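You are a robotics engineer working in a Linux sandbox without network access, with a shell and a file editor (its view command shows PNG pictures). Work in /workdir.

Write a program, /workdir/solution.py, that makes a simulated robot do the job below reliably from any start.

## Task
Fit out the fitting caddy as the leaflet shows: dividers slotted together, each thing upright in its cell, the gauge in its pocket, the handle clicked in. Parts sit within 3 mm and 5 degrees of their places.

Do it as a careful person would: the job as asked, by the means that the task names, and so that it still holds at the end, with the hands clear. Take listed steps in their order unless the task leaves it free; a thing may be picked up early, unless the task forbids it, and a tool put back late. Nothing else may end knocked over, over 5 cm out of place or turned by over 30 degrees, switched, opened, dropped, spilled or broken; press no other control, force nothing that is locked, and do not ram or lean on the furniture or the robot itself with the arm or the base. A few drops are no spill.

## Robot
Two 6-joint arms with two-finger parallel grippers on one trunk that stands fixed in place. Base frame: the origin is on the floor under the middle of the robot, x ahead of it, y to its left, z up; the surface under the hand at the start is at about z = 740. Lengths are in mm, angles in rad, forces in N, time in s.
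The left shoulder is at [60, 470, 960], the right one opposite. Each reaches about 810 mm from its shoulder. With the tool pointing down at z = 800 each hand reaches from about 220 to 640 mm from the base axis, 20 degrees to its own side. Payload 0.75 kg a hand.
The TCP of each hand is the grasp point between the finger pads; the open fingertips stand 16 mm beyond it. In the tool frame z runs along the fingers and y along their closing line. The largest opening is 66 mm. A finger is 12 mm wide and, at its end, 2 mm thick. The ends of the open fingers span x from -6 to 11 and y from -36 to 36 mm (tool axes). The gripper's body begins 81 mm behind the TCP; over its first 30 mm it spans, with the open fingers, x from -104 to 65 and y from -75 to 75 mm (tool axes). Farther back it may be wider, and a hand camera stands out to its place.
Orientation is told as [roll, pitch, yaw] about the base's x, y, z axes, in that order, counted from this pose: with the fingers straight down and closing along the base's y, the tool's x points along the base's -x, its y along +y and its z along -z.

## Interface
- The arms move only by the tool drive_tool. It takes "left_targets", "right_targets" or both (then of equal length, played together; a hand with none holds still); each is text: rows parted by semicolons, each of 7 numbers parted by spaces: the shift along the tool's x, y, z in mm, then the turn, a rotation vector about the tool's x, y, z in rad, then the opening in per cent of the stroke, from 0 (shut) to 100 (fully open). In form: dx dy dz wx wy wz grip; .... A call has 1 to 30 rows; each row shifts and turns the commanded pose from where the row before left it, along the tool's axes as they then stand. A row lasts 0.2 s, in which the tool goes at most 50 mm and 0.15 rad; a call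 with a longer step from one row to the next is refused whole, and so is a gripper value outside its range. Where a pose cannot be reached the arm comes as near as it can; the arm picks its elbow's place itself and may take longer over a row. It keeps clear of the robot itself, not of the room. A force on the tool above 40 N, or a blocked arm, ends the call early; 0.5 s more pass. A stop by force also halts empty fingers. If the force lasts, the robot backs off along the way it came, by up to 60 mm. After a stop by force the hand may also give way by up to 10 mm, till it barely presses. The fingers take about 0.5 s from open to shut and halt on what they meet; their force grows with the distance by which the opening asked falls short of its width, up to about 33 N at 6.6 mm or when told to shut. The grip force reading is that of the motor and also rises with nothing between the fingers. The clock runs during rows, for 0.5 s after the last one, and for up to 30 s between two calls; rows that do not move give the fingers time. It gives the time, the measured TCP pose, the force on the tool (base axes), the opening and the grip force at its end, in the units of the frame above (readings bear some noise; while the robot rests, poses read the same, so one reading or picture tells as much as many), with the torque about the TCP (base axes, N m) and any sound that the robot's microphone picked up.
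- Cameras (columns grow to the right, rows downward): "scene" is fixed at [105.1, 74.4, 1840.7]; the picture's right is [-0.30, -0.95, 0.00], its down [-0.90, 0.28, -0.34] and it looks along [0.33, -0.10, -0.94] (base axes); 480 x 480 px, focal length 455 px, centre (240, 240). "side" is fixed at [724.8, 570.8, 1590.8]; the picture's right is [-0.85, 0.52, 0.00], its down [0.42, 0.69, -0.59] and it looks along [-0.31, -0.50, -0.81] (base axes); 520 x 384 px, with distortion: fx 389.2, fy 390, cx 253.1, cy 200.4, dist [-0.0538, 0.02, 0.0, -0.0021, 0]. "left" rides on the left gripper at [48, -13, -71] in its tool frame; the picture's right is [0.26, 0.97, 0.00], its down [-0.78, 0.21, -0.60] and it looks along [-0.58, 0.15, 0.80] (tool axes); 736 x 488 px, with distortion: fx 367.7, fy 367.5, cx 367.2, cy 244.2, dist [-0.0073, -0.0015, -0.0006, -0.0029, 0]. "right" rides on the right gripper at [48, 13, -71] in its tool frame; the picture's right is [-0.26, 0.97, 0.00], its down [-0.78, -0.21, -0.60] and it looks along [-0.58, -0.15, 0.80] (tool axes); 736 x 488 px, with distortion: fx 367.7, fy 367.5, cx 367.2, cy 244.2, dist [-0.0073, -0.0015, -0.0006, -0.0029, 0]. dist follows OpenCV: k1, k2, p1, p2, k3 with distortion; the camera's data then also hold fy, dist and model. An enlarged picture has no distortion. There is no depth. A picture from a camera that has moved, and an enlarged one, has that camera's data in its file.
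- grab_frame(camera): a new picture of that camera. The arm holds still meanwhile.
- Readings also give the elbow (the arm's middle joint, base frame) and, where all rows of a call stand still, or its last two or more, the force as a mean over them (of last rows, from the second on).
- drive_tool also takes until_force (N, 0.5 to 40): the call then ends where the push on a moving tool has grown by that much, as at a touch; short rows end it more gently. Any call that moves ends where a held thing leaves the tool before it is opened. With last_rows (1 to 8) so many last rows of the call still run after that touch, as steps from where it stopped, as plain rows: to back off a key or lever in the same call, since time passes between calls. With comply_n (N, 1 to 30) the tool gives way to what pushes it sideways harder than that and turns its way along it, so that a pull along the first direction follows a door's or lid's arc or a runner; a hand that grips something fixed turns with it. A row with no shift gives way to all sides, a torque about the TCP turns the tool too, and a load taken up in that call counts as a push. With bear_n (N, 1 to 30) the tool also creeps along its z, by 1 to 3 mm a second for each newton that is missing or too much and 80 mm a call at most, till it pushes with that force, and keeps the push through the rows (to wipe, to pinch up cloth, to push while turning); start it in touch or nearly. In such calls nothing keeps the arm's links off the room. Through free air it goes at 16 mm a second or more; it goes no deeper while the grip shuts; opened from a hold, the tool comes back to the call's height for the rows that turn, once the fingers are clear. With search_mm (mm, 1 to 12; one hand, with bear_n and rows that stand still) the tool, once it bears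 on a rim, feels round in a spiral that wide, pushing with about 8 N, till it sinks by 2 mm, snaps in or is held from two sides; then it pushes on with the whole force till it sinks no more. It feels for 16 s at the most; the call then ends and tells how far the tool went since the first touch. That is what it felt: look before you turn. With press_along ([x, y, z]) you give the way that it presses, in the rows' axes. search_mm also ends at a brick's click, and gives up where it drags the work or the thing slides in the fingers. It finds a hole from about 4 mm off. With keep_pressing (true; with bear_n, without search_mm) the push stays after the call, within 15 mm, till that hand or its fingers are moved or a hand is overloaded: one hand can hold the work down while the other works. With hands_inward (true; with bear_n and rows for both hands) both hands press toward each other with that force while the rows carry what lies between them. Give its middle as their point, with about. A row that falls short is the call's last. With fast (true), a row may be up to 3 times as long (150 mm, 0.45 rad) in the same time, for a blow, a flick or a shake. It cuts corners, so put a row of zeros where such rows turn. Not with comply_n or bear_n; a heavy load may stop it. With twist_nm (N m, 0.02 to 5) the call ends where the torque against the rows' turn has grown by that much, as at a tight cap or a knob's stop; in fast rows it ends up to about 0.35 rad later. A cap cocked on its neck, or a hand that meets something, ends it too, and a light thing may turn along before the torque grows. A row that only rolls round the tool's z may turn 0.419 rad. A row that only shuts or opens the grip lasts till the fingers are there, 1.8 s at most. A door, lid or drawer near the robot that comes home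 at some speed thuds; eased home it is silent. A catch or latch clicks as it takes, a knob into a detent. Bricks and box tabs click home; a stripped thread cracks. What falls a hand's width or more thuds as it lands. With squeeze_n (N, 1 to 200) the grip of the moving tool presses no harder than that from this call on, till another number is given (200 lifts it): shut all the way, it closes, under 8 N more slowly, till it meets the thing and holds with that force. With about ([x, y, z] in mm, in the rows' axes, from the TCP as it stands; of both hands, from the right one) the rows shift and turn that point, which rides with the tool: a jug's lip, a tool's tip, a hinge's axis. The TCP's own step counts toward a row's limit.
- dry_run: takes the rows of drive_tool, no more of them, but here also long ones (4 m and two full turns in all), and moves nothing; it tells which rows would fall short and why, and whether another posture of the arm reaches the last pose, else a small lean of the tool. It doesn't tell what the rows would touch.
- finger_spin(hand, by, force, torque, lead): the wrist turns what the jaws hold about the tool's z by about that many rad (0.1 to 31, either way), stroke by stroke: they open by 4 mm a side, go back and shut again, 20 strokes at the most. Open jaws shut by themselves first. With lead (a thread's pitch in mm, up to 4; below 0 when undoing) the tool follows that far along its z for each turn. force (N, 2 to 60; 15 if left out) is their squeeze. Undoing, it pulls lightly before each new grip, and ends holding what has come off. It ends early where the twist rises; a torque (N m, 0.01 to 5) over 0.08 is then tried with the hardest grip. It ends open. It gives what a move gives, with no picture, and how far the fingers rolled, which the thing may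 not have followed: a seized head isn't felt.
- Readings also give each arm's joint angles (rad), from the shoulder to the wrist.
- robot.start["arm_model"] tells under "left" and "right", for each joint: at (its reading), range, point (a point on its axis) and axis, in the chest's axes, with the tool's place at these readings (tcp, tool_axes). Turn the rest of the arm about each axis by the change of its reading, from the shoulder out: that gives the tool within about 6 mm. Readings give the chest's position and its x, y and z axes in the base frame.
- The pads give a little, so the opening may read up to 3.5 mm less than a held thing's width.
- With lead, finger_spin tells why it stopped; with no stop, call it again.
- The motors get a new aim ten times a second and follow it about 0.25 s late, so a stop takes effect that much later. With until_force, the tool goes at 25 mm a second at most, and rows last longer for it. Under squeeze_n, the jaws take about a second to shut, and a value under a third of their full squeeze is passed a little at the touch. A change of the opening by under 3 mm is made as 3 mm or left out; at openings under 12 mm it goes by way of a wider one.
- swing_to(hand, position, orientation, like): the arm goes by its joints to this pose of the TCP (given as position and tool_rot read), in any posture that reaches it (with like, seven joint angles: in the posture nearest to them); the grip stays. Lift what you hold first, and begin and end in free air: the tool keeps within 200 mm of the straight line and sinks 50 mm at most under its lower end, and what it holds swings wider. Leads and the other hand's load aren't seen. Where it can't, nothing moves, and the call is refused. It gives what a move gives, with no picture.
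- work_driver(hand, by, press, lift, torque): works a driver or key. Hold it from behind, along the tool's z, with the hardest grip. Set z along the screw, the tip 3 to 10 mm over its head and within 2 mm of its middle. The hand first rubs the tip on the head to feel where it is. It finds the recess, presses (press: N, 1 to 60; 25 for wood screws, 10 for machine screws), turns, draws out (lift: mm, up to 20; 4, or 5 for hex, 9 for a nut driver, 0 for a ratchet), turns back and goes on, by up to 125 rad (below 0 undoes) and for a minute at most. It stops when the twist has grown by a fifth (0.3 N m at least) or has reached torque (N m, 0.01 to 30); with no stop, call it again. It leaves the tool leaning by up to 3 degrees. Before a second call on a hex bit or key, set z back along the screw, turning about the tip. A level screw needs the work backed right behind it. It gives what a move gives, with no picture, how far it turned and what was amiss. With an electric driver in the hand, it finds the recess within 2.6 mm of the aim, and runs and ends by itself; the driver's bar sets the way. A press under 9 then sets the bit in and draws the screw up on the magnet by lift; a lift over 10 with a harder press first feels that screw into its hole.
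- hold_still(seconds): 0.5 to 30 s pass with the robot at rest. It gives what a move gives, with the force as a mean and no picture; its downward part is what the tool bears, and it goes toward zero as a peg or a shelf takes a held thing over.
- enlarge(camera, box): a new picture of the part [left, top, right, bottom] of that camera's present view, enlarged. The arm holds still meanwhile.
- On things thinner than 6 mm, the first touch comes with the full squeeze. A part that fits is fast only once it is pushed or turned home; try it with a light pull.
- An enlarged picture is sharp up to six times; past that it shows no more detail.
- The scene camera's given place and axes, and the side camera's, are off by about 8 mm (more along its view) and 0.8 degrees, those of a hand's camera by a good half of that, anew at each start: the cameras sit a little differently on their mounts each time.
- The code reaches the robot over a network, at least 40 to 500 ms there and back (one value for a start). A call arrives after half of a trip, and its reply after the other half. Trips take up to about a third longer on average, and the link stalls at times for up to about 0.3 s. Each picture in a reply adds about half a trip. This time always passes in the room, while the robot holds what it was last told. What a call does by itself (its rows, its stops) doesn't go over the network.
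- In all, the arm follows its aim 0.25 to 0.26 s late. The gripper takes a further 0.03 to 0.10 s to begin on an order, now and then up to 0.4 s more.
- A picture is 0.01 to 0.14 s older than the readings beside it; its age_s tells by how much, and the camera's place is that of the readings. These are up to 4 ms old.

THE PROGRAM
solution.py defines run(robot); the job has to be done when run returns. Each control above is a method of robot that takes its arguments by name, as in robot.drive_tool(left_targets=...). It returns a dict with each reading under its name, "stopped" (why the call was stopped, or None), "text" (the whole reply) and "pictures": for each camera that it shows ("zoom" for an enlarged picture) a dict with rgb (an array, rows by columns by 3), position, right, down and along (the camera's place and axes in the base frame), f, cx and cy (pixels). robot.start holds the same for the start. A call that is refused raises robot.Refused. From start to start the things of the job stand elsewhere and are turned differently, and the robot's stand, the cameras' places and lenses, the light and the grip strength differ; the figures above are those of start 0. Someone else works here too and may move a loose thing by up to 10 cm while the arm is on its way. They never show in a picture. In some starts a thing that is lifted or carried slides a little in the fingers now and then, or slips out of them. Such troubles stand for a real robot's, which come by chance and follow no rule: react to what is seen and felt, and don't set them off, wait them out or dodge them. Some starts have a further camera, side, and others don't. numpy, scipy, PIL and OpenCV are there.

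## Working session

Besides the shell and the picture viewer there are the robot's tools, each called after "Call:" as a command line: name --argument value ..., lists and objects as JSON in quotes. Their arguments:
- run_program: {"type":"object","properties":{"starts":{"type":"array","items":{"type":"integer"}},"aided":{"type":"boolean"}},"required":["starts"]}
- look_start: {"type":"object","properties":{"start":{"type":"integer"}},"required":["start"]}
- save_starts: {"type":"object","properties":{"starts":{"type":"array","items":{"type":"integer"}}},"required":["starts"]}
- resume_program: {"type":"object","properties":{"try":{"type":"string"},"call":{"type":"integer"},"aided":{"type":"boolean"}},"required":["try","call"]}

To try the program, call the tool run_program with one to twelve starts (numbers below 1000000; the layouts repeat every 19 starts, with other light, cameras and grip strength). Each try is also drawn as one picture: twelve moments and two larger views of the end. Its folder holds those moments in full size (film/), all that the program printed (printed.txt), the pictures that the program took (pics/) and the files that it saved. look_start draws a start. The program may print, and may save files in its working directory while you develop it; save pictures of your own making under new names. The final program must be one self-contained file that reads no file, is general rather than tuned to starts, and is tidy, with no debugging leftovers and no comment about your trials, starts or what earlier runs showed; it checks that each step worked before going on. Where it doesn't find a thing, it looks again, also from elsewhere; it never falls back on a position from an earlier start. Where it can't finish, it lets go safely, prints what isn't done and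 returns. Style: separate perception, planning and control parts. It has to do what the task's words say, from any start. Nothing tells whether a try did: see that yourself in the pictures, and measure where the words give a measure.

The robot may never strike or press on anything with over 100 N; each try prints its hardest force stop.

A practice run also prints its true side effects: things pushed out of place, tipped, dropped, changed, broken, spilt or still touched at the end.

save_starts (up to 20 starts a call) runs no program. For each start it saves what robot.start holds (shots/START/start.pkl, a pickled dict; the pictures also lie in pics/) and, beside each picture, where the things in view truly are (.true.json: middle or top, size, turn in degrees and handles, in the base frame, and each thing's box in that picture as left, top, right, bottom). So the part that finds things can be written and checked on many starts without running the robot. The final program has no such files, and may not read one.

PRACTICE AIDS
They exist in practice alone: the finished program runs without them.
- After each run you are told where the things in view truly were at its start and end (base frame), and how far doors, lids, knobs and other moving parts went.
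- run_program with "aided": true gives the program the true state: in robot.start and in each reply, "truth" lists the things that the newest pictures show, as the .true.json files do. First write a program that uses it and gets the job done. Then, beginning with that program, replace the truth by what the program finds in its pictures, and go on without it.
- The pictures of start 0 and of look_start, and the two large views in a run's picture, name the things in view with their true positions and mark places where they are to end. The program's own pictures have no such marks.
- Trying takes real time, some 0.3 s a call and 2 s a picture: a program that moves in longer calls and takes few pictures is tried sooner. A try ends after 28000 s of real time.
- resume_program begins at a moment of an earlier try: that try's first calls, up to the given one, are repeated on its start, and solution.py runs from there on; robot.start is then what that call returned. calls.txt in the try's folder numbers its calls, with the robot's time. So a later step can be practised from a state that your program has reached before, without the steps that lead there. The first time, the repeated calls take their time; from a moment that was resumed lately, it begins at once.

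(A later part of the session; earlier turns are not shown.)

```bash
cd /workdir; cat lib/job.py
```

```text
from plan import *

# ======================================================================================
# The job: skills made of looking, planning and moving, and the order in which they are used.
# ======================================================================================

HOVER = 45.0
TURNED_AWAY = 0.9                                                   # turns a parked arm out of the overhead view
SCOUTED = [(x, y) for y in (0, 220, 440) for x in (330, 560)]       # on an arm's own side


def misplacement(part, goal):
    """The twist from the nearest twin of the goal to the part, in that twin's axes."""
    local = inv(goal) @ part.T
    yaw = yaw_of(local)
    twin = upright(0, 0, 0, yaw - (wrap(yaw, part.period) if part.period else 0))
    return twist_between(np.eye(4), inv(twin) @ local)


def righted(part):
    """The pose that a part takes between the fingers if it only leans."""
    held = part.parent is not None and not isinstance(part.parent, Part)
    return part.T if held or lying(part.T) else upright(*part.p, yaw_of(part.T))


class Skills:
    def __init__(self, robot):
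        self.link, self.kit = Link(robot), Kit()
        self.arms = [Arm(self.link, name) for name in ('left', 'right')]
        self.eyes = Eyes(self.link, self.kit, self.arms)
        self.planner = Planner(self.kit, self.eyes)
        self.rack_drawn = 0.0

    def holder(self, part):
        return next((arm for arm in self.arms if arm.held is part), None)

    def parking(self, arm):
        return arm.kinematics.inverse(leaning(-0.5 * arm.side, 0, (170, 475 * arm.side, 1120)))

    def park(self, arm):
        if abs(arm.q - self.parking(arm)).max() > 0.1:
            self.travel(arm, self.parking(arm))

    def travel(self, arm, goal):
        other = self.planner.other(arm)
        free = other.held or self.planner.apart(arm, goal, arm.hand_at(goal), (other.hand, other.limbs)) > 60
        legs = self.planner.route(arm, goal) if free else None
        if legs is None and not other.held and abs(other.q - self.parking(other)).max() > 0.1:
            way_out = self.planner.route(other, self.parking(other))
            if way_out is not None:
                other.run(way_out)
                legs = self.planner.route(arm, goal)
        if legs is None:
            raise Trouble(f'no free way for the {arm.name} hand')
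        arm.run(legs)

    def reach(self, arm, goal):
        """Travel with an empty hand, open so that its camera sees."""
        arm.opening = STROKE
        self.travel(arm, goal)

    def see(self, arm, part, observer=None, loose=1.0):
        if self.holder(part):
            hand = part.parent
            freedom = spread([1, 0.4, 1], [1, 1.2, 0.7], hand.T[:3, :3], hand.p - part.p)
        else:
            freedom = freedom_at_rest(part)
        if not self.eyes.look(arm, part, observer, loose * freedom):
            raise Trouble(f'the {part.name} is not where it should be')

    def approach(self, arm, part, grip):
        """Look at the part from above, lower the open fingers to it, and look again."""
        def goal():
            return righted(part) @ grip

        giver = self.holder(part)
        self.reach(arm, arm.joints_for(above(goal(), HOVER)))
        try:
            self.see(arm, part, giver, 2.0 if giver else 1.0)
        except Trouble:
            if not giver:
                self.eyes.refute(part)
            raise
        arm.opening = self.planner.opening(arm, part, goal(), part.play[0])
        arm.glide(above(goal(), 25))
        if not arm.lower(goal()):
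            raise Trouble(f'the fingers landed on something at the {part.name}')
        for _ in range(3):
            arm.settle(arm.joints_for(goal()), [PADS], 1.3, 3)
            self.see(arm, part, giver, 0.6)
            if norm(apply(arm.hand.T, PADS) - apply(goal(), PADS)) < 2.2:
                break

    def grasp(self, arm, part, grip):
        self.approach(arm, part, grip)
        if lying(part.T) and isinstance(part, Plate):
            arm.glide(shift(0, 0, -5) @ arm.hand.T, 2.0, False)     # till the fingertips touch what it lies on
            arm.press(arm.q, -2 * Z)
        arm.set_opening(0, part.squeeze)
        part.T = righted(part)
        if not arm.grips(part):
            raise Trouble(f'the fingers did not shut on the {part.name}')

    def take(self, arm, part, grip):
        giver = self.holder(part)
        self.grasp(arm, part, grip)
        part.ride(arm.hand)
        # The fingers have centred the part, and turned it flat between them.
        part.set_local(nudged(inv(grip), twist_between(inv(grip), part.local) * [1, 0, 1, 0, 1, 0]))
        arm.held = part
        if giver:
            giver.held = None
            giver.set_opening(giver.gap + 20)
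            giver.glide(giver.hand.T @ shift(0, 0, -60))
        else:
            arm.rise(HOVER)

    def hand_over(self, giver, part):
        """Hold the part out upright, and take it from above with the other hand; tell whether there is a way to."""
        way = self.planner.meeting(giver, part)
        if way.arm:
            self.travel(giver, giver.joints_for(way.goal @ inv(part.local)))
            part.T = part.T @ way.start
            self.take(way.arm, part, way.grip)
            self.park(giver)
        return way.arm is not None

    def let_go(self, arm, support):
        part, arm.held = arm.held, None
        part.ride(support)
        arm.set_opening(self.planner.opening(arm, part, arm.hand.T, 20))

    def slide_rack(self, distance):
        """Slide the rack along itself, by the plate in it that is easiest to reach."""
        rack = self.kit.rack
        options = [(self.planner.cheapest(plate, righted(plate), None), plate) for plate in self.eyes.family(rack)[1:]]
        if not options:
            raise Hopeless('the rack has no plate to be held by')
        way, plate = min(options, key=lambda option: option[0].cost + option[1].p[0] / 100)
        if way.arm is None:
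            raise Trouble('the rack is out of reach')
        plate.T, arm = way.start, way.arm
        self.grasp(arm, plate, way.grip)
        before = rack.p
        rack.ride(arm.hand)
        try:
            arm.glide(shift(*(distance * rack.T[:3, 1] + 1.5 * Z)) @ arm.hand.T, 4.0, False)
        finally:
            rack.ride(None)
            rack.T = upright(*rack.p[:2], TABLE, yaw_of(rack.T))
            self.rack_drawn += (rack.p - before) @ rack.T[:3, 1]
        arm.set_opening(plate.width + plate.play[0])
        arm.rise(HOVER)
        self.see(arm, rack, loose=2.0)

    def bring(self, arm, part, T):
        """Carry the held part to T, and have the other hand watch; tell that hand, if it can."""
        self.travel(arm, arm.joints_for(T @ inv(part.local)))
        observer = self.planner.other(arm)
        view = self.planner.viewpoint(observer, part, shift(0, 0, TABLE + FLOOR - T[2, 3]) @ T)
        if view is None:
            return None
        if view is not observer.q:
            self.reach(observer, view)
        return observer

    def set_down(self, arm, part, support, place):
        """Stand a thing at its place in the caddy, or (with no support) on the table."""
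        def goal():
            return support.T @ place if support else place

        def hand_for(height):
            return shift(0, 0, height) @ goal() @ inv(part.local)

        foot = [part.local[:3, 3]]
        observer = self.bring(arm, part, shift(0, 0, 65 if support else 40) @ goal())
        self.see(arm, part, observer, 2.0)
        arm.glide(hand_for(36))
        arm.settle(arm.joints_for(hand_for(36)), foot, 2.0, 4)
        if not arm.lower(hand_for(5)):
            raise Trouble(f'the {part.name} caught on something')
        self.see(arm, part, observer)
        for _ in range(5):
            if support:
                arm.settle(arm.joints_for(hand_for(5)), foot, 0.8, 4)
            arm.glide(hand_for(-1), 3.0, False)
            self.see(arm, part, observer)
            miss = misplacement(part, goal())
            if not support or (norm(miss[:2]) < 1.5 and abs(miss[5]) < 2.5 * DEG):
                break
            arm.glide(hand_for(5), 3.0)
        self.let_go(arm, support)
        part.T = upright(*part.p[:2], goal()[2, 3], yaw_of(part.T))
        arm.rise(HOVER)
        self.see(arm, part, observer)

    def slot_in(self, arm, part, place):
        """Put a plate or the handle in by one end first. That end gropes for its slot short of its
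        place and is pushed home, which lines up the other; this sways a little as it comes down."""
        caddy = self.kit.caddy
        end = np.sign((arm.kinematics.shoulder - caddy.p) @ (caddy.T @ place)[:3, 0])
        tips = np.array([[end * part.tip, 0, 0], [-end * part.tip, 0, 0]])

        def part_at(height, slant, along, aside=0.0, sway=0.0):
            tip = tips[0] + [end * along, aside, RIM + height - place[2, 3]]
            return caddy.T @ place @ pose(turn((Y * end * slant + Z * sway) / (2 * part.tip)), tip) @ shift(*-tips[0])

        def hand_for(*stage):
            return part_at(*stage) @ inv(part.local)

        def measure(loose=1.0):
            """For both ends: how far they are along the slot, beside it, and above the rim."""
            self.see(arm, part, observer, loose)
            return (apply(inv(caddy.T @ place) @ part.T, tips) - tips) * [end, 1, 1] + [0, 0, place[2, 3] - RIM]

        def move_through(stages):
            arm.trace(between(arm.hand.T, hand_for(*stages[0]), 1.5) + [hand_for(*stage) for stage in stages[1:]])

        observer = self.bring(arm, part, part_at(40, 9, 0))
        ends = measure(2.0)
        for _ in range(10):
            if ends[:, 2].max() < -2.5:
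                break
            if ends[0, 2] < -2.5:
                sways = 2.0 * np.sin(np.arange(14) * np.pi / 2) * (np.arange(14) < 12)
                move_through(np.c_[np.linspace((-5, 9, part.setback, 0), (-11, 2, part.setback, 0), 14), sways])
            else:
                poised = (4, 9, -part.setback)
                arm.glide(hand_for(*poised))
                for _ in range(3):
                    arm.settle(arm.joints_for(hand_for(*poised)), apply(part.local, tips), 0.7)
                    if abs(measure()[:, :2] - [-part.setback, 0]).max() < 1.1:
                        break
                stages = np.linspace((0, 9, -part.setback, 0), (-6, 10, -part.setback, 0), 22)
                phase = np.arange(18) * 2 * np.pi / 4.5
                spiral = np.c_[np.cos(phase), np.sin(phase)] * np.linspace(0.3, 1, 18)[:, None]
                stages[2:20, 2:] += spiral * part.groping
                move_through(stages)
            ends = measure()
        else:
            raise Trouble(f'the {part.name} does not go in')
        arm.lower(hand_for(place[2, 3] - RIM - 1.5, 0, 0), False)
        measure()
        self.let_go(arm, caddy)
        arm.rise(HOVER)
        self.see(arm, part, observer, 2.0)

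    def click_in(self):
        """Set the fingertips astride the handle's bar, and press ever harder until it clicks."""
        handle = self.kit.handle
        arm, grip = self.planner.astride(handle)
        self.approach(arm, handle, grip)
        arm.set_opening(handle.width / 2 + 1, handle.squeeze)
        arm.glide(above(handle.T @ grip, -11), 2.0, False)
        touch = arm.q
        for force in range(6, 40, 5):
            arm.press(touch, -force * Z)
            if self.link.clicked:
                break
        arm.press(touch, 0 * Z)
        arm.rise(HOVER)
        if not self.link.clicked:
            raise Trouble('the handle has not clicked')

    def put_aside(self, arm):
        """Let go of the held part on a free spot of the table, or else on what lies under it."""
        part = arm.held
        with contextlib.suppress(Trouble):
            for spot in self.planner.free_spots(part)[:1]:
                goals = (self.planner.nearest_twin(arm, part, spot @ rest) for rest in (np.eye(4), part.rests[-1]))
                for goal in [goal for goal in goals if goal is not None][:1]:
                    self.travel(arm, arm.joints_for(shift(0, 0, HOVER) @ goal @ inv(part.local)))
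        with contextlib.suppress(Trouble):
            arm.lower(shift(0, 0, TABLE - corners(part)[:, 2].min()) @ arm.hand.T, False)
        self.let_go(arm, None)
        self.eyes.forget(part)
        arm.rise(HOVER)


class Job(Skills):
    def __init__(self, robot):
        super().__init__(robot)
        self.troubled = False

    def insist(self, step, done, tries=9):
        """Repeat the step until it is done, and recover from trouble in between; tell whether it is."""
        for _ in range(tries):
            try:
                if self.troubled:
                    self.recover()
                if done():
                    return True
                step()
            except Hopeless as trouble:
                print(f'Giving up a step: {trouble}.')
                break
            except (Trouble, np.linalg.LinAlgError) as trouble:
                print(f'Trying again: {trouble}.')
                self.troubled = True
        return done()

    def once(self, step):
        """Get through the step once without trouble."""
        passed = []
        return self.insist(lambda: passed.append(step()), lambda: bool(passed), 3)

    def overhead_views(self):
        """Pictures of the whole table, taken while the free arms are parked and turned away from it."""
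        free = [arm for arm in self.arms if not arm.held]
        for arm in free:
            self.park(arm)
            arm.turn_waist(TURNED_AWAY * arm.side)
        views = self.eyes.overhead_views()
        for arm in free:
            arm.turn_waist(-TURNED_AWAY * arm.side)
        return views

    def survey(self):
        for arm in self.arms:
            arm.swing(self.parking(arm))
            self.eyes.calibrate(arm)
        views = self.overhead_views()
        self.eyes.find(self.eyes.missing(), views)
        if not self.eyes.known:
            raise Trouble('nothing is seen on the table')
        self.eyes.level_overhead(views)
        self.eyes.register()
        self.planner.table = ConvexHull(np.vstack([corners(part)[:, :2] for part in self.eyes.standing()]))

    def review(self):
        """Look at everything anew from above."""
        views = self.overhead_views()
        self.eyes.confirm(views)
        self.eyes.find(self.eyes.missing(), views)

    def seek(self, part):
        """Look for a missing part from above, and then through the hands' cameras."""
        self.review()
        for arm, (x, y) in itertools.product(self.arms, SCOUTED):
            if part in self.eyes.known:
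                return
            viewpoint = None if arm.held else self.planner.overview(arm, np.array([x, y * arm.side, TABLE]))
            if viewpoint is not None:
                self.reach(arm, viewpoint)
                view = self.eyes.view(arm.name)
                self.eyes.locate(arm, view, np.linalg.cholesky(arm.doubt))
                self.eyes.find(part.chain()[-1:], [view])
        if part not in self.eyes.known:
            raise Hopeless(f'the {part.name} was not found')

    def recover(self):
        """After trouble: get the hands free, and find out where everything is."""
        for arm in self.arms:
            if arm.held is self.kit.handle and self.link.clicked:
                self.let_go(arm, self.kit.caddy)
            if arm.held and not arm.grips(arm.held):
                self.eyes.forget(arm.held)
                arm.held = None
            if not arm.held and arm.opening < 1:
                arm.set_opening(arm.gap + 10)
            if arm.hand.p[2] < TABLE + 160:
                arm.rise(min(HOVER, TABLE + 170 - arm.hand.p[2]))
            if arm.overturned:
                arm.rise(2 * HOVER)
                arm.swing(arm.q)
        self.troubled = False
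        self.review()

    def seated(self, part):
        if part.parent is not self.kit.caddy or part not in self.eyes.known:
            return False
        miss = misplacement(part, self.kit.caddy.T @ part.place)
        off = norm(miss[:3] + np.cross(miss[3:], part.height / 2 * Z))
        return off < (6 if part is self.kit.handle else 2.2) and norm(miss[3:]) < 4.5 * DEG

    def in_place(self, part):
        if part is self.kit.handle:
            return part.parent is self.kit.caddy and self.link.clicked
        return self.seated(part) and part in self.eyes.measured

    def move_part(self, part):
        """One carry: to the part's place, or to a spot from where it gets there better."""
        part.T = righted(part)
        if part.parent is self.kit.rack:
            distance = self.planner.rack_slide(part)
            if distance:
                self.slide_rack(distance)
        way, direct = self.planner.next_transfer(part)
        if way.arm is None:
            self.eyes.refute(part)
            raise Trouble(f'no hand can take the {part.name} where it seems to be')
        part.T, to_caddy = way.start, inv(self.kit.caddy.T)
        self.link.clicked &= part is not self.kit.handle
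        self.take(way.arm, part, way.grip)
        if direct:
            self.place(way.arm, part, to_caddy @ way.goal)
        elif way.goal is not None:
            self.set_down(way.arm, part, None, way.goal)

    def carry_on(self, arm, part):
        """Bring a held part to its place; if this grip can't, pass it on or put it down."""
        caddy = self.kit.caddy
        goal = self.planner.nearest_twin(arm, part, caddy.T @ part.place)
        if goal is not None:
            self.place(arm, part, inv(caddy.T) @ goal)
        elif not self.hand_over(arm, part):
            self.put_aside(arm)

    def place(self, arm, part, place):
        if part in self.kit.things:
            self.set_down(arm, part, self.kit.caddy, place)
        else:
            self.slot_in(arm, part, place)

    def advance(self, part):
        """Do what comes next for this part."""
        caddy = self.kit.caddy
        if caddy not in self.eyes.known or part not in self.eyes.known:
            self.seek(part if caddy in self.eyes.known else caddy)
        elif self.holder(part):
            self.carry_on(self.holder(part), part)
        elif part is self.kit.handle and self.seated(part):
            self.click_in()
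        else:
            if not self.eyes.glance():
                self.review()
            if part in self.eyes.known:
                self.move_part(part)

    def empty_hands(self):
        for arm in self.arms:
            if arm.held:
                self.once(lambda: arm.held and self.put_aside(arm))

    def fit(self, parts):
        """Bring the parts to their places, as far as that can be done."""
        for part in parts:
            self.insist(lambda: self.advance(part), lambda: self.in_place(part))
            self.empty_hands()
            if part in self.kit.dividers and not self.in_place(part):
                raise Hopeless('the other parts depend on the dividers')

    def inspect(self):
        """Measure what is in the caddy, with both hands' cameras."""
        watchers = []
        self.withdraw()
        for arm in self.arms:
            viewpoint = self.planner.overview(arm, self.kit.caddy.p + 40 * Z)
            if viewpoint is not None:
                self.reach(arm, viewpoint)
                watchers.append(arm)
        for part in self.eyes.inspect(watchers):
            self.eyes.forget(part)

    def withdraw(self):
        for arm in self.arms:
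            self.park(arm)

    def work(self):
        if not self.once(self.survey):
            return
        for part in self.eyes.missing():
            self.insist(lambda: self.seek(part), lambda: part in self.eyes.known, 2)
        self.assemble()

    def assemble(self):
        kit = self.kit
        self.fit(kit.dividers + kit.things)
        self.once(self.inspect)
        self.fit(kit.things)
        self.insist(lambda: self.slide_rack(-self.rack_drawn), lambda: abs(self.rack_drawn) < 30, 3)
        self.fit([kit.gauge, kit.handle])
        self.once(self.inspect)
        self.fit(kit.things + [kit.gauge, kit.handle])


def run(robot):
    job = Job(robot)
    try:
        job.work()
    except Exception as trouble:
        print(f'Stopping: {trouble}.')
    job.empty_hands()
    job.once(job.withdraw)
    undone = [part.name for part in job.kit.steps if not job.in_place(part)]
    print(f'Not in place: {", ".join(undone)}.' if undone else 'The caddy is fitted out.')
```

```bash
cd /workdir; cat lib/eyes.py lib/find.py
```

```text
from arm import *

# ======================================================================================
# Perception 3: keeping track of the parts and the hands.
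# ======================================================================================

TILES = [(x, y) for x in (370, 640) for y in (-450, -150, 150, 450)]
SURE = 0.3                              # the least credit at which a part counts as seen


class Eyes:
    def __init__(self, link, kit, arms):
        self.link, self.kit, self.arms = link, kit, arms
        pictures = link.reading['pictures']
        self.overhead = Frame(camera_pose(pictures['scene']))
        cameras = {'scene': self.overhead, **{arm.name: arm.camera for arm in arms}}
        self.lenses = {name: View(pictures[name], frame) for name, frame in cameras.items()}
        shoulders = [arm.kinematics.shoulder for arm in arms]
        mounts = [Round(p - 130 * Z, p + 50 * Z, 75, 75, 'robot', drawn=False) for p in shoulders]
        self.platform = Body('platform', [box((-300, 180), (-640, 640), (700, 833), 'robot', drawn=False)] + mounts)
        self.robot = [self.platform] + [body for arm in arms for body in (arm.hand, arm.limbs)]
        self.known = []                             # the parts whose places are known
        self.measured = set()                       # those of them that a hand's camera has seen there
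        self.shades = {}                            # the colour that each thing was found to have
        self.lost = {}                              # where a part was before it went missing
        self.refuted = collections.defaultdict(list)    # poses at which a close look missed a part

    def view(self, camera, points=None):
        """A new picture, enlarged on the points if there are any, with the robot masked."""
        lens, box = self.lenses[camera], None
        if points is not None:
            pixels = lens.project(points)
            size = lens.size * np.clip((np.ptp(pixels, axis=0) / lens.size).max(), 1 / 6, 1)
            corner = np.clip((pixels.min(0) + pixels.max(0) - size) / 2, 0, lens.size - size)
            box = [int(value) for value in (*corner, *(corner + size))]
        view = View(self.link.picture(camera, box), lens.parent)
        if camera == 'scene':
            view.hide(self.robot, 0.012 * view.focal[0])
        else:
            view.hide([lens.parent.parent], 0.015 * view.focal[0])
        return view

    def family(self, root):
        return [root] + [part for part in self.known if part.parent is root]

    def standing(self):
        """The parts that rest on the table."""
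        return [part for part in self.known if part.parent is None]

    def forget(self, root):
        self.known = [part for part in self.known if root not in part.chain()]
        if root in self.measured or root not in self.lost:
            self.lost[root] = root.p
        self.measured.discard(root)
        root.ride(None)

    def refute(self, part):
        self.refuted[part].append(corners(part))
        self.forget(part)

    def missing(self):
        return [part for part in self.kit.parts if part.parent is None and part not in self.known]

    def overhead_views(self):
        square = np.array(list(itertools.product((-180, 180), (-195, 195), [TABLE + 25])))
        return [self.view('scene')] + [self.view('scene', square + [x, y, 0]) for x, y in TILES]

    def guesses(self, bodies, views):
        """Put bodies[0] in turn at each place where it may be. One that was lost can also lie
        on its side, rest on other parts, or sit in any free place that is made for it."""
        root, ground = bodies[0], [part for part in self.known if part.parent or part.place is None]
        loose = [part for part in self.known if part not in ground]
        fallen = root in self.lost and root in self.kit.steps
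        for rest, on_top in itertools.product(root.rests if fallen else root.rests[:1], range(1 + fallen)):
            for T in candidates(bodies, views, loose if on_top else self.known, rest, self.lost.get(root)):
                root.T = T
                if fallen:
                    if lay(root, ground, views[0].p) < 3 and on_top:
                        continue
                    try_out(bodies, views, self.known)
                    lay(root, ground, views[0].p)
                yield
        for support, place in root.homes * fallen:
            taken = [norm((part.local - place)[:3, 3] * [1, 1, 3]) < 10 for part in self.family(support)[1:]]
            if support in self.known and not any(taken):
                root.parent, root.local = support, place
                yield

    def find(self, roots, views):
        """Search the views for parts that are missing; each false find makes it harder to convince."""
        for root in roots:
            bodies, trials = [root] + [part for part in self.kit.steps if part.parent is root], [(0.0, None, root.T)]
            for _ in self.guesses(bodies, views):
                sure = try_out(bodies, views, self.known) * nearness(root.p, self.lost.get(root))
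                doubts = sum(norm(corners(root)[:, None] - old, axis=2).min(1).max() < 14 for old in self.refuted[root])
                trials.append((sure * 0.7 ** doubts, root.parent, root.local))
            sure, root.parent, root.local = max(trials, key=lambda trial: trial[0])
            if sure < SURE + 0.04 * min(len(self.refuted[root]), 4):
                root.ride(None)
                continue
            self.known += bodies
            if root in self.kit.things:
                self.shades[root] = shade_of(root, sharpest(views, root.p)[0], self.known)
        self.tell_apart()

    def tell_apart(self):
        """Reels differ by their colours alone: share out those on the table among the names, all at once."""
        reels = [thing for thing in self.kit.things if 'reel' in thing.name and thing.parent is None]
        found = [(reel.T, self.shades[reel]) for reel in reels if reel in self.known]
        misfits = [[norm(shade - features(COLOURS[reel.colour])) ** 2 for reel in reels] for _, shade in found]
        self.known = [part for part in self.known if part not in reels]
        for i, j in zip(*linear_sum_assignment(np.reshape(misfits, (len(found), len(reels))))):
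            reels[j].T, self.shades[reels[j]] = found[i]
            self.known.append(reels[j])

    def confirm(self, views, least_sight=0.2):
        """Follow small shifts of what stands on the table, and forget what has visibly gone."""
        for root in self.standing():
            chosen, bodies = sharpest(views, apply(root.T, root.centre), 1 + (root.radius > 60)), self.family(root)
            fit = Fit(chosen, bodies, self.known, {root: spread(3, 8 if root.radius < 60 else 1.5)[:, FLAT]})
            sure = credit(fit.explore().refine(), bodies, np.nan, least_sight)
            if not sure > SURE:
                fit.undo()
            if sure < 0.75 * SURE:
                self.forget(root)

    def glance(self):
        """Whether the loose things, as far as they are in sight from above, are still where they were."""
        things = [part for part in self.standing() if part in self.kit.things]
        if things:
            view = self.view('scene', np.vstack([corners(part, 15) for part in things]))
            for thing in things:
                fit = Fit([view], [thing], self.known, {thing: spread(2.5, 3)[:, FLAT]}).refine((3.0, 1.5))
                sure = credit(fit, [thing], 1.0, 0.7)
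                fit.undo()
                if sure < 0.6 * SURE:
                    return False
        return True

    def level_overhead(self, views):
        """Correct the overhead camera's height and tilt by the sizes and heights of the parts."""
        free = {part: spread(30, 5)[:, FLAT] for part in self.standing()}
        free[self.overhead] = spread(15, 0.8)[:, 2:5]
        return Fit(views[1:], self.known, self.known, free).refine((2.5, 2.0, 1.1))

    def calibrate(self, arm):
        """Find how the camera sits on the hand, by the edges of the open fingers. They stand out
        best where the brighter of two backgrounds is kept."""
        picture, earlier = self.link.picture(arm.name), self.lenses[arm.name].rgb
        brighter = picture['rgb'].mean(2, keepdims=True) > earlier.mean(2, keepdims=True)
        view = View({**picture, 'rgb': np.where(brighter, picture['rgb'], earlier)}, arm.camera)
        fit = Fit([view], [arm.hand], [arm.hand], {arm.camera: spread([4, 4, 6], 0.3, arm.camera.T[:3, :3])})
        trials = []
        for state in 1.3 * np.random.default_rng(0).normal(size=(40, 6)):
            fit.adopt(state)
            trials.append((fit.explore().refine((5.0, 3.0, 2.0, 1.1)).support()[0], fit.state))
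        fit.adopt(max(trials, key=lambda trial: trial[0])[1])
        return fit.refine()

    def locate(self, arm, view, freedom):
        return Fit([view], self.known, self.known + self.robot, {arm.hand: freedom}).explore().refine()

    def register(self):
        """Find both hands in the overhead camera's map, and shift the map into the robot's frame."""
        fits = [self.locate(arm, self.view(arm.name), spread(14, 2.5)) for arm in self.arms]
        offset = np.mean([arm.read[:3, 3] - arm.hand.p for arm in self.arms], axis=0) * (X + Y)
        for frame in self.standing() + [self.overhead] + [arm.hand for arm in self.arms]:
            frame.T = shift(*offset) @ frame.T
        for arm, fit in zip(self.arms, fits):
            arm.sighted(fit.doubt(arm.hand))

    def look(self, arm, part, observer, freedom):
        """See where the arm's hand and the part truly are, through its own camera and that of
        an observer. `freedom` is how far the part may be from where it is believed to be.
        Tell whether it was seen; if not, nothing is learnt."""
        watchers = [arm] + [observer] * (observer is not None)
        views = [self.view(arm.name)]
        handed = observer is not None and observer.held is part
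        if handed:
            views.append(self.view(observer.name))
        elif observer:
            rim = along_edges(corners(self.kit.caddy, 8)[1::2], 30)
            rim = rim[np.argsort(norm(rim - part.p, axis=1))[:len(rim) // 2]]
            views.append(self.view(observer.name, np.vstack([corners(part, 28), rim])))
        others = [body for body in self.known if part not in body.chain()]
        free = {body: spread(1.5, 0.4 if body.radius > 60 else 3)[:, FLAT] for body in others
                if body.parent is None and any(view.faces(body) for view in views)}
        free.update({watcher.hand: np.linalg.cholesky(watcher.doubt) for watcher in watchers})
        free[part] = freedom
        trials = []
        for width in (1.0, 2.5):
            fit = Fit(views, self.known, self.known + self.robot, {frame: width * S for frame, S in free.items()})
            if handed:
                fit.explore([arm.hand], others).explore([observer.hand], [part])
            elif observer:
                fit.explore([observer.hand], others)
            fit.explore([arm.hand]).explore([part]).refine()
            shares = [share for share, weight in (fit.support(part, view) for view in views) if weight > 8]
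            overall = fit.support()[0]
            clarity = min(shares + [overall])
            trials.append((clarity + overall - 0.01 * width, fit, fit.state, overall, presence(fit, part)))
            fit.undo()
            if clarity > SURE + 0.07:
                break
        _, fit, state, overall, own = max(trials, key=lambda trial: trial[0])
        self.fit = fit
        if overall < SURE or own < SURE * (0.6 if handed or part.parent in (arm.hand, self.kit.caddy) else 1):
            return False
        fit.adopt(state)
        self.measured.add(part)
        for watcher in watchers:
            watcher.sighted(fit.doubt(watcher.hand))
        return True

    def inspect(self, watchers):
        """Measure all that is in the caddy through these hands' cameras; tell which things are gone."""
        caddy, inside = self.kit.caddy, self.family(self.kit.caddy)[1:]
        views = [self.view(arm.name, np.vstack([corners(part, 20) for part in [caddy] + inside])) for arm in watchers]
        free = {arm.hand: 1.5 * np.linalg.cholesky(arm.doubt) for arm in watchers}
        free.update({part: 1.5 * freedom_at_rest(part) for part in [caddy] + inside})
        fit = Fit(views, [caddy] + inside, self.known + self.robot, free)
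        for frame in [arm.hand for arm in watchers] + inside:
            fit.explore([frame])
        self.fit = fit.refine()
        return [part for part in inside if part in self.kit.things and presence(fit, part) < 0.6 * SURE]


def presence(fit, part):
    """How sure it is that the part is there: by its edges, or where those are faint, by its colours too."""
    return max(fit.support(part)[0], credit(fit, [part]))


from fit import *

# ======================================================================================
# Perception 2: finding a part anywhere on the table.
# ======================================================================================

AREA = np.array([[190.0, -680.0], [900.0, 660.0]])      # where the table may be
FLAT = [0, 1, 5]                                        # the twists of a thing that stays on it


def faces_seen(view, bodies, scene):
    """Samples of the bodies' faces that are in sight: the features found on them, their materials
    and normals, and the share of all samples that they make up."""
    centres = np.concatenate([apply(b.T, b.centres) for b in bodies])
    reach = np.concatenate([b.radii for b in bodies]) * view.focal[0] / norm(centres - view.p, axis=1)
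    pixels = view.project(centres)
    low, high = (pixels - reach[:, None]).min(0), (pixels + reach[:, None]).max(0)
    grid = low + np.random.default_rng(0).random((900 if bodies[0].radius < 60 else 4000, 2)) * (high - low)
    rays = view.rays(grid)
    depth, normal, material, _ = cast(bodies, view.p, rays)
    on = np.flatnonzero(np.isfinite(depth) & (material != 'print'))
    seen = on[view.shows(grid[on], 0) & (cast(scene, view.p, rays[on])[0] > depth[on] - 0.5)]
    found = view.image[grid[seen, 1].astype(int), grid[seen, 0].astype(int)] - view.tint()
    return found, material[seen], normal[seen], len(seen) / max(len(on), 1)


def colour_match(view, bodies, scene):
    """How well the colours on the bodies' visible faces agree with the picture (0 to 1), and
    the share of their faces that is in sight."""
    found, material, normal, sight = faces_seen(view, bodies, scene)
    if len(found) < 12:
        return 0.0, 0.0
    matches = []
    for glare in (0, 0.15, 0.35):
        expected = looks(material, normal, glare)
        error, vivid = found - expected, norm(expected[:, 1:] - TABLE_LOOK[1:], axis=1)
        misfit = ((error[:, 0] / (0.55 - 0.3 * normal[:, 2].clip(0))) ** 2
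                  + (norm(error[:, 1:], axis=1) / (0.09 + 0.25 * vivid)) ** 2)
        matches.append(np.exp(-0.5 * misfit).mean() * (1 - glare / 2))
    return max(matches), sight


def shade_of(thing, view, scene):
    """The features found on the faces that should have the thing's own colour and look upward."""
    found, material, normal, _ = faces_seen(view, [thing], scene)
    chosen = (material == thing.colour) & (normal[:, 2] > 0.8)
    return np.median(found[chosen], axis=0) if chosen.sum() > 8 else features(COLOURS[thing.colour])


def top_view(views, height, cell, known=()):
    """The views' features on a level grid (rows along x, columns along y); later views win."""
    coarse = (np.arange(a + 3.5 * cell, b, 8 * cell) for a, b in AREA.T)
    grid = np.stack(np.meshgrid(*coarse, [height], indexing='ij'), -1)[:, :, 0]
    plan = np.zeros((8 * grid.shape[0], 8 * grid.shape[1], 3), np.float32) + TABLE_LOOK
    for view in views:
        pixels = np.where((grid - view.p) @ view.T[:3, 2:3] > 20, view.project(grid), -1e5)
        pixels = cv2.resize(pixels.astype(np.float32), None, fx=8, fy=8)
        seen = cv2.remap(1 - view.hidden, pixels, None, cv2.INTER_NEAREST)[..., None] > 0
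        levelled = cv2.remap(view.image - view.tint(), pixels, None, cv2.INTER_LINEAR, borderMode=cv2.BORDER_REPLICATE)
        np.copyto(plan, levelled, where=seen)
    for body in known:
        points = apply(body.T, np.concatenate([s.segments(1e4 * X)[:, 0] for s in body.solids]))
        outline = views[0].at_height(views[0].project(points), height)[:, :2]
        hull = cv2.convexHull(((outline - AREA[0]) / cell)[:, ::-1].round().astype(np.int32))
        cv2.fillConvexPoly(plan, hull, TABLE_LOOK.tolist())
    return plan


def nearness(points, origin):
    """A weight for places: a part that was lost at `origin` (if not None) is likelier near there."""
    if origin is None:
        return 1.0
    return 0.72 + 0.28 * np.exp(-0.5 * (norm(points[..., :2] - origin[:2], axis=-1) / 130) ** 2)


def candidates(bodies, views, known, rest, origin=None):
    """Poses for bodies[0] (the others ride on it) where the table looks most like it from above.
    `rest` is its pose when it rests at the origin; what is `known` is left out of the views."""
    root, kept = bodies[0], bodies[0].local
    root.T = rest
    half = max(norm(apply(b.T, b.centre)[:2]) + b.radius for b in bodies) + 8
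    cell = 1.3 if half < 70 else 4.0
    span = cell * np.arange(-int(half / cell), int(half / cell) + 1)
    eye = 1e5 * Z
    rays = unit(np.stack(np.meshgrid(span, span, [0], indexing='ij'), -1).reshape(-1, 3) - eye)
    depth, normal, material, _ = cast(bodies, eye, rays)
    root.local = kept
    solid = np.isfinite(depth)
    height = np.median(eye[2] + (depth * rays[:, 2])[solid])
    pattern = looks(material, normal).astype(np.float32).reshape(len(span), -1, 3)
    pattern = np.log(cv2.GaussianBlur(np.exp(2 * pattern), (0, 0), 0.8)) / 2
    plan = top_view(views, TABLE + height, cell, known)
    fringe = cv2.getStructuringElement(cv2.MORPH_ELLIPSE, (7, 7))
    mask = cv2.dilate(solid.reshape(len(span), -1).astype(np.float32), fringe)
    period = 2 * np.pi if lying(rest) else root.period
    yaws = np.arange(0, max(period, 0.01), min(4.5 * cell / half, 0.3))
    scores = 0
    for share, detail in ((0.4, False), (0.6, True)) if half < 70 else ((1.0, False),):
        a, b = ((layer - (cv2.GaussianBlur(layer, (0, 0), 2.2) if detail else TABLE_LOOK)) * np.float32([1, 2, 2])
                for layer in (plan, pattern))
        a = np.pad(a, [[len(span) // 2] * 2] * 2 + [[0, 0]])
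        energy, layers = (a * a).sum(2), []
        for yaw in yaws:
            spin = cv2.getRotationMatrix2D((len(span) // 2,) * 2, yaw / DEG, 1)
            turned, within = (cv2.warpAffine(c, spin, mask.shape) for c in (b * mask[..., None], mask))
            layers.append(2 * cv2.matchTemplate(a, turned, cv2.TM_CCORR)
                          / (cv2.matchTemplate(energy, within, cv2.TM_CCORR) + (turned ** 2).sum()))
        scores += share * np.array(layers)
    best, which = np.max(scores, 0), np.argmax(scores, 0)
    places = AREA[0] + cell * np.moveaxis(np.indices(best.shape), 0, -1)
    best *= (best > 0.3) * nearness(places, origin) ** 2
    half_turns, found = (0, np.pi) if period > np.pi else (0,), []
    while len(found) < (5 if origin is None else 14) and best.max() > 0:
        i, j = np.unravel_index(best.argmax(), best.shape)
        found += [upright(*places[i, j], TABLE, yaws[which[i, j]] + yaw) @ rest for yaw in half_turns]
        cv2.circle(best, (int(j), int(i)), int((0.3 if lying(rest) else 0.6) * half / cell), -1, -1)
    return found


def lay(part, supports, eye):
    """Lift or lower the part, and tilt it, until it rests on the table and the supports, staying on the line
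    of sight from the eye; tell by how much it rose."""
    def surface(bodies, side):
        far = centre + side * 1e5 * Z
        rays = unit(centre + grid - far)
        return far[2] + cast(bodies, far, rays)[0] * rays[:, 2]

    centre, span = apply(part.T, part.centre), np.arange(-part.radius, part.radius, 3.0)
    grid = np.array(list(itertools.product(span, span, [0])))
    sunk = np.maximum(surface(supports, 1), TABLE) - surface([part], -1)
    under = np.isfinite(sunk)
    if under.sum() < 3:
        return 0.0
    middle = grid[under].mean(0)
    # Its weight is shared out over the highest ground; the prices of that balance are its slopes and its rise.
    balance = linprog(-sunk[under], A_eq=(grid[under] - middle + Z).T, b_eq=Z, bounds=(0, 20 / under.sum()))
    if not balance.success:
        return 0.0
    slope_x, slope_y, rise = np.clip(-balance.eqlin.marginals, [-0.6, -0.6, -60], [0.6, 0.6, 60])
    pivot, sight = centre + middle, eye - centre
    part.T = pose(turn([slope_y, -slope_x, 0]), pivot + rise * sight / sight[2]) @ shift(*-pivot) @ part.T
    return rise


def sharpest(views, point, count=1):
    """The views that show the point largest and well inside their frames."""
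    def worth(view):
        pixel, scale = view.project(point), view.focal[0] / norm(point - view.p)
        return scale * view.shows(pixel) * np.clip(np.minimum(pixel, view.size - pixel).min() / (40 * scale), 0, 1) ** 2
    return sorted(views, key=worth, reverse=True)[:count]


def credit(fit, bodies, unseen=0.0, least_sight=0.2):
    """How sure it is (0 to 1) that the fitted bodies are where they now stand; `unseen` if
    too little of them is in sight."""
    support = np.array([fit.support(body) for body in bodies])
    colour, sight = np.array([colour_match(view, bodies, fit.bodies) for view in fit.views]).T
    if support[:, 1].sum() < 8 or sight.max() < least_sight:
        return unseen
    return np.sqrt(np.average(support[:, 0], weights=support[:, 1]) * np.average(colour, weights=sight))


def freedom_at_rest(part):
    """How far a part may have shifted while it stood on the table, in a cell or in a slot."""
    lever = part.T[:3, :3] @ part.centre
    if lying(part.T):
        return spread([2, 2, 1], np.array([60, 60, 100]) / part.radius, lever=lever)
    if part.radius < 60 or part.parent is None:
        return spread(2, 2 if part.radius < 60 else 0.5)[:, FLAT]
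    if part.parent.name == 'caddy':
        return spread([0.6, 0.5, 1], [1, 0.5, 0.3], part.T[:3, :3])
    return spread([1.5, 0.6, 0.3], [6 if part.parent.name == 'rack' else 1.5, 0.2, 0.3], part.T[:3, :3])


def try_out(bodies, views, known):
    """Fit bodies[0] to the views from where it roughly is, and tell the credit of that."""
    root = bodies[0]
    chosen = sharpest(views, apply(root.T, root.centre), 1 + (root.radius > 60))
    loose = spread(4 + root.radius / 30, 8 if root.radius < 60 else 2.5, lever=root.T[:3, :3] @ root.centre)[:, FLAT]
    freedom = 1.5 * freedom_at_rest(root) if root.parent else loose
    return credit(Fit(chosen, bodies, bodies + known, {root: freedom}).explore().refine(), bodies)
```

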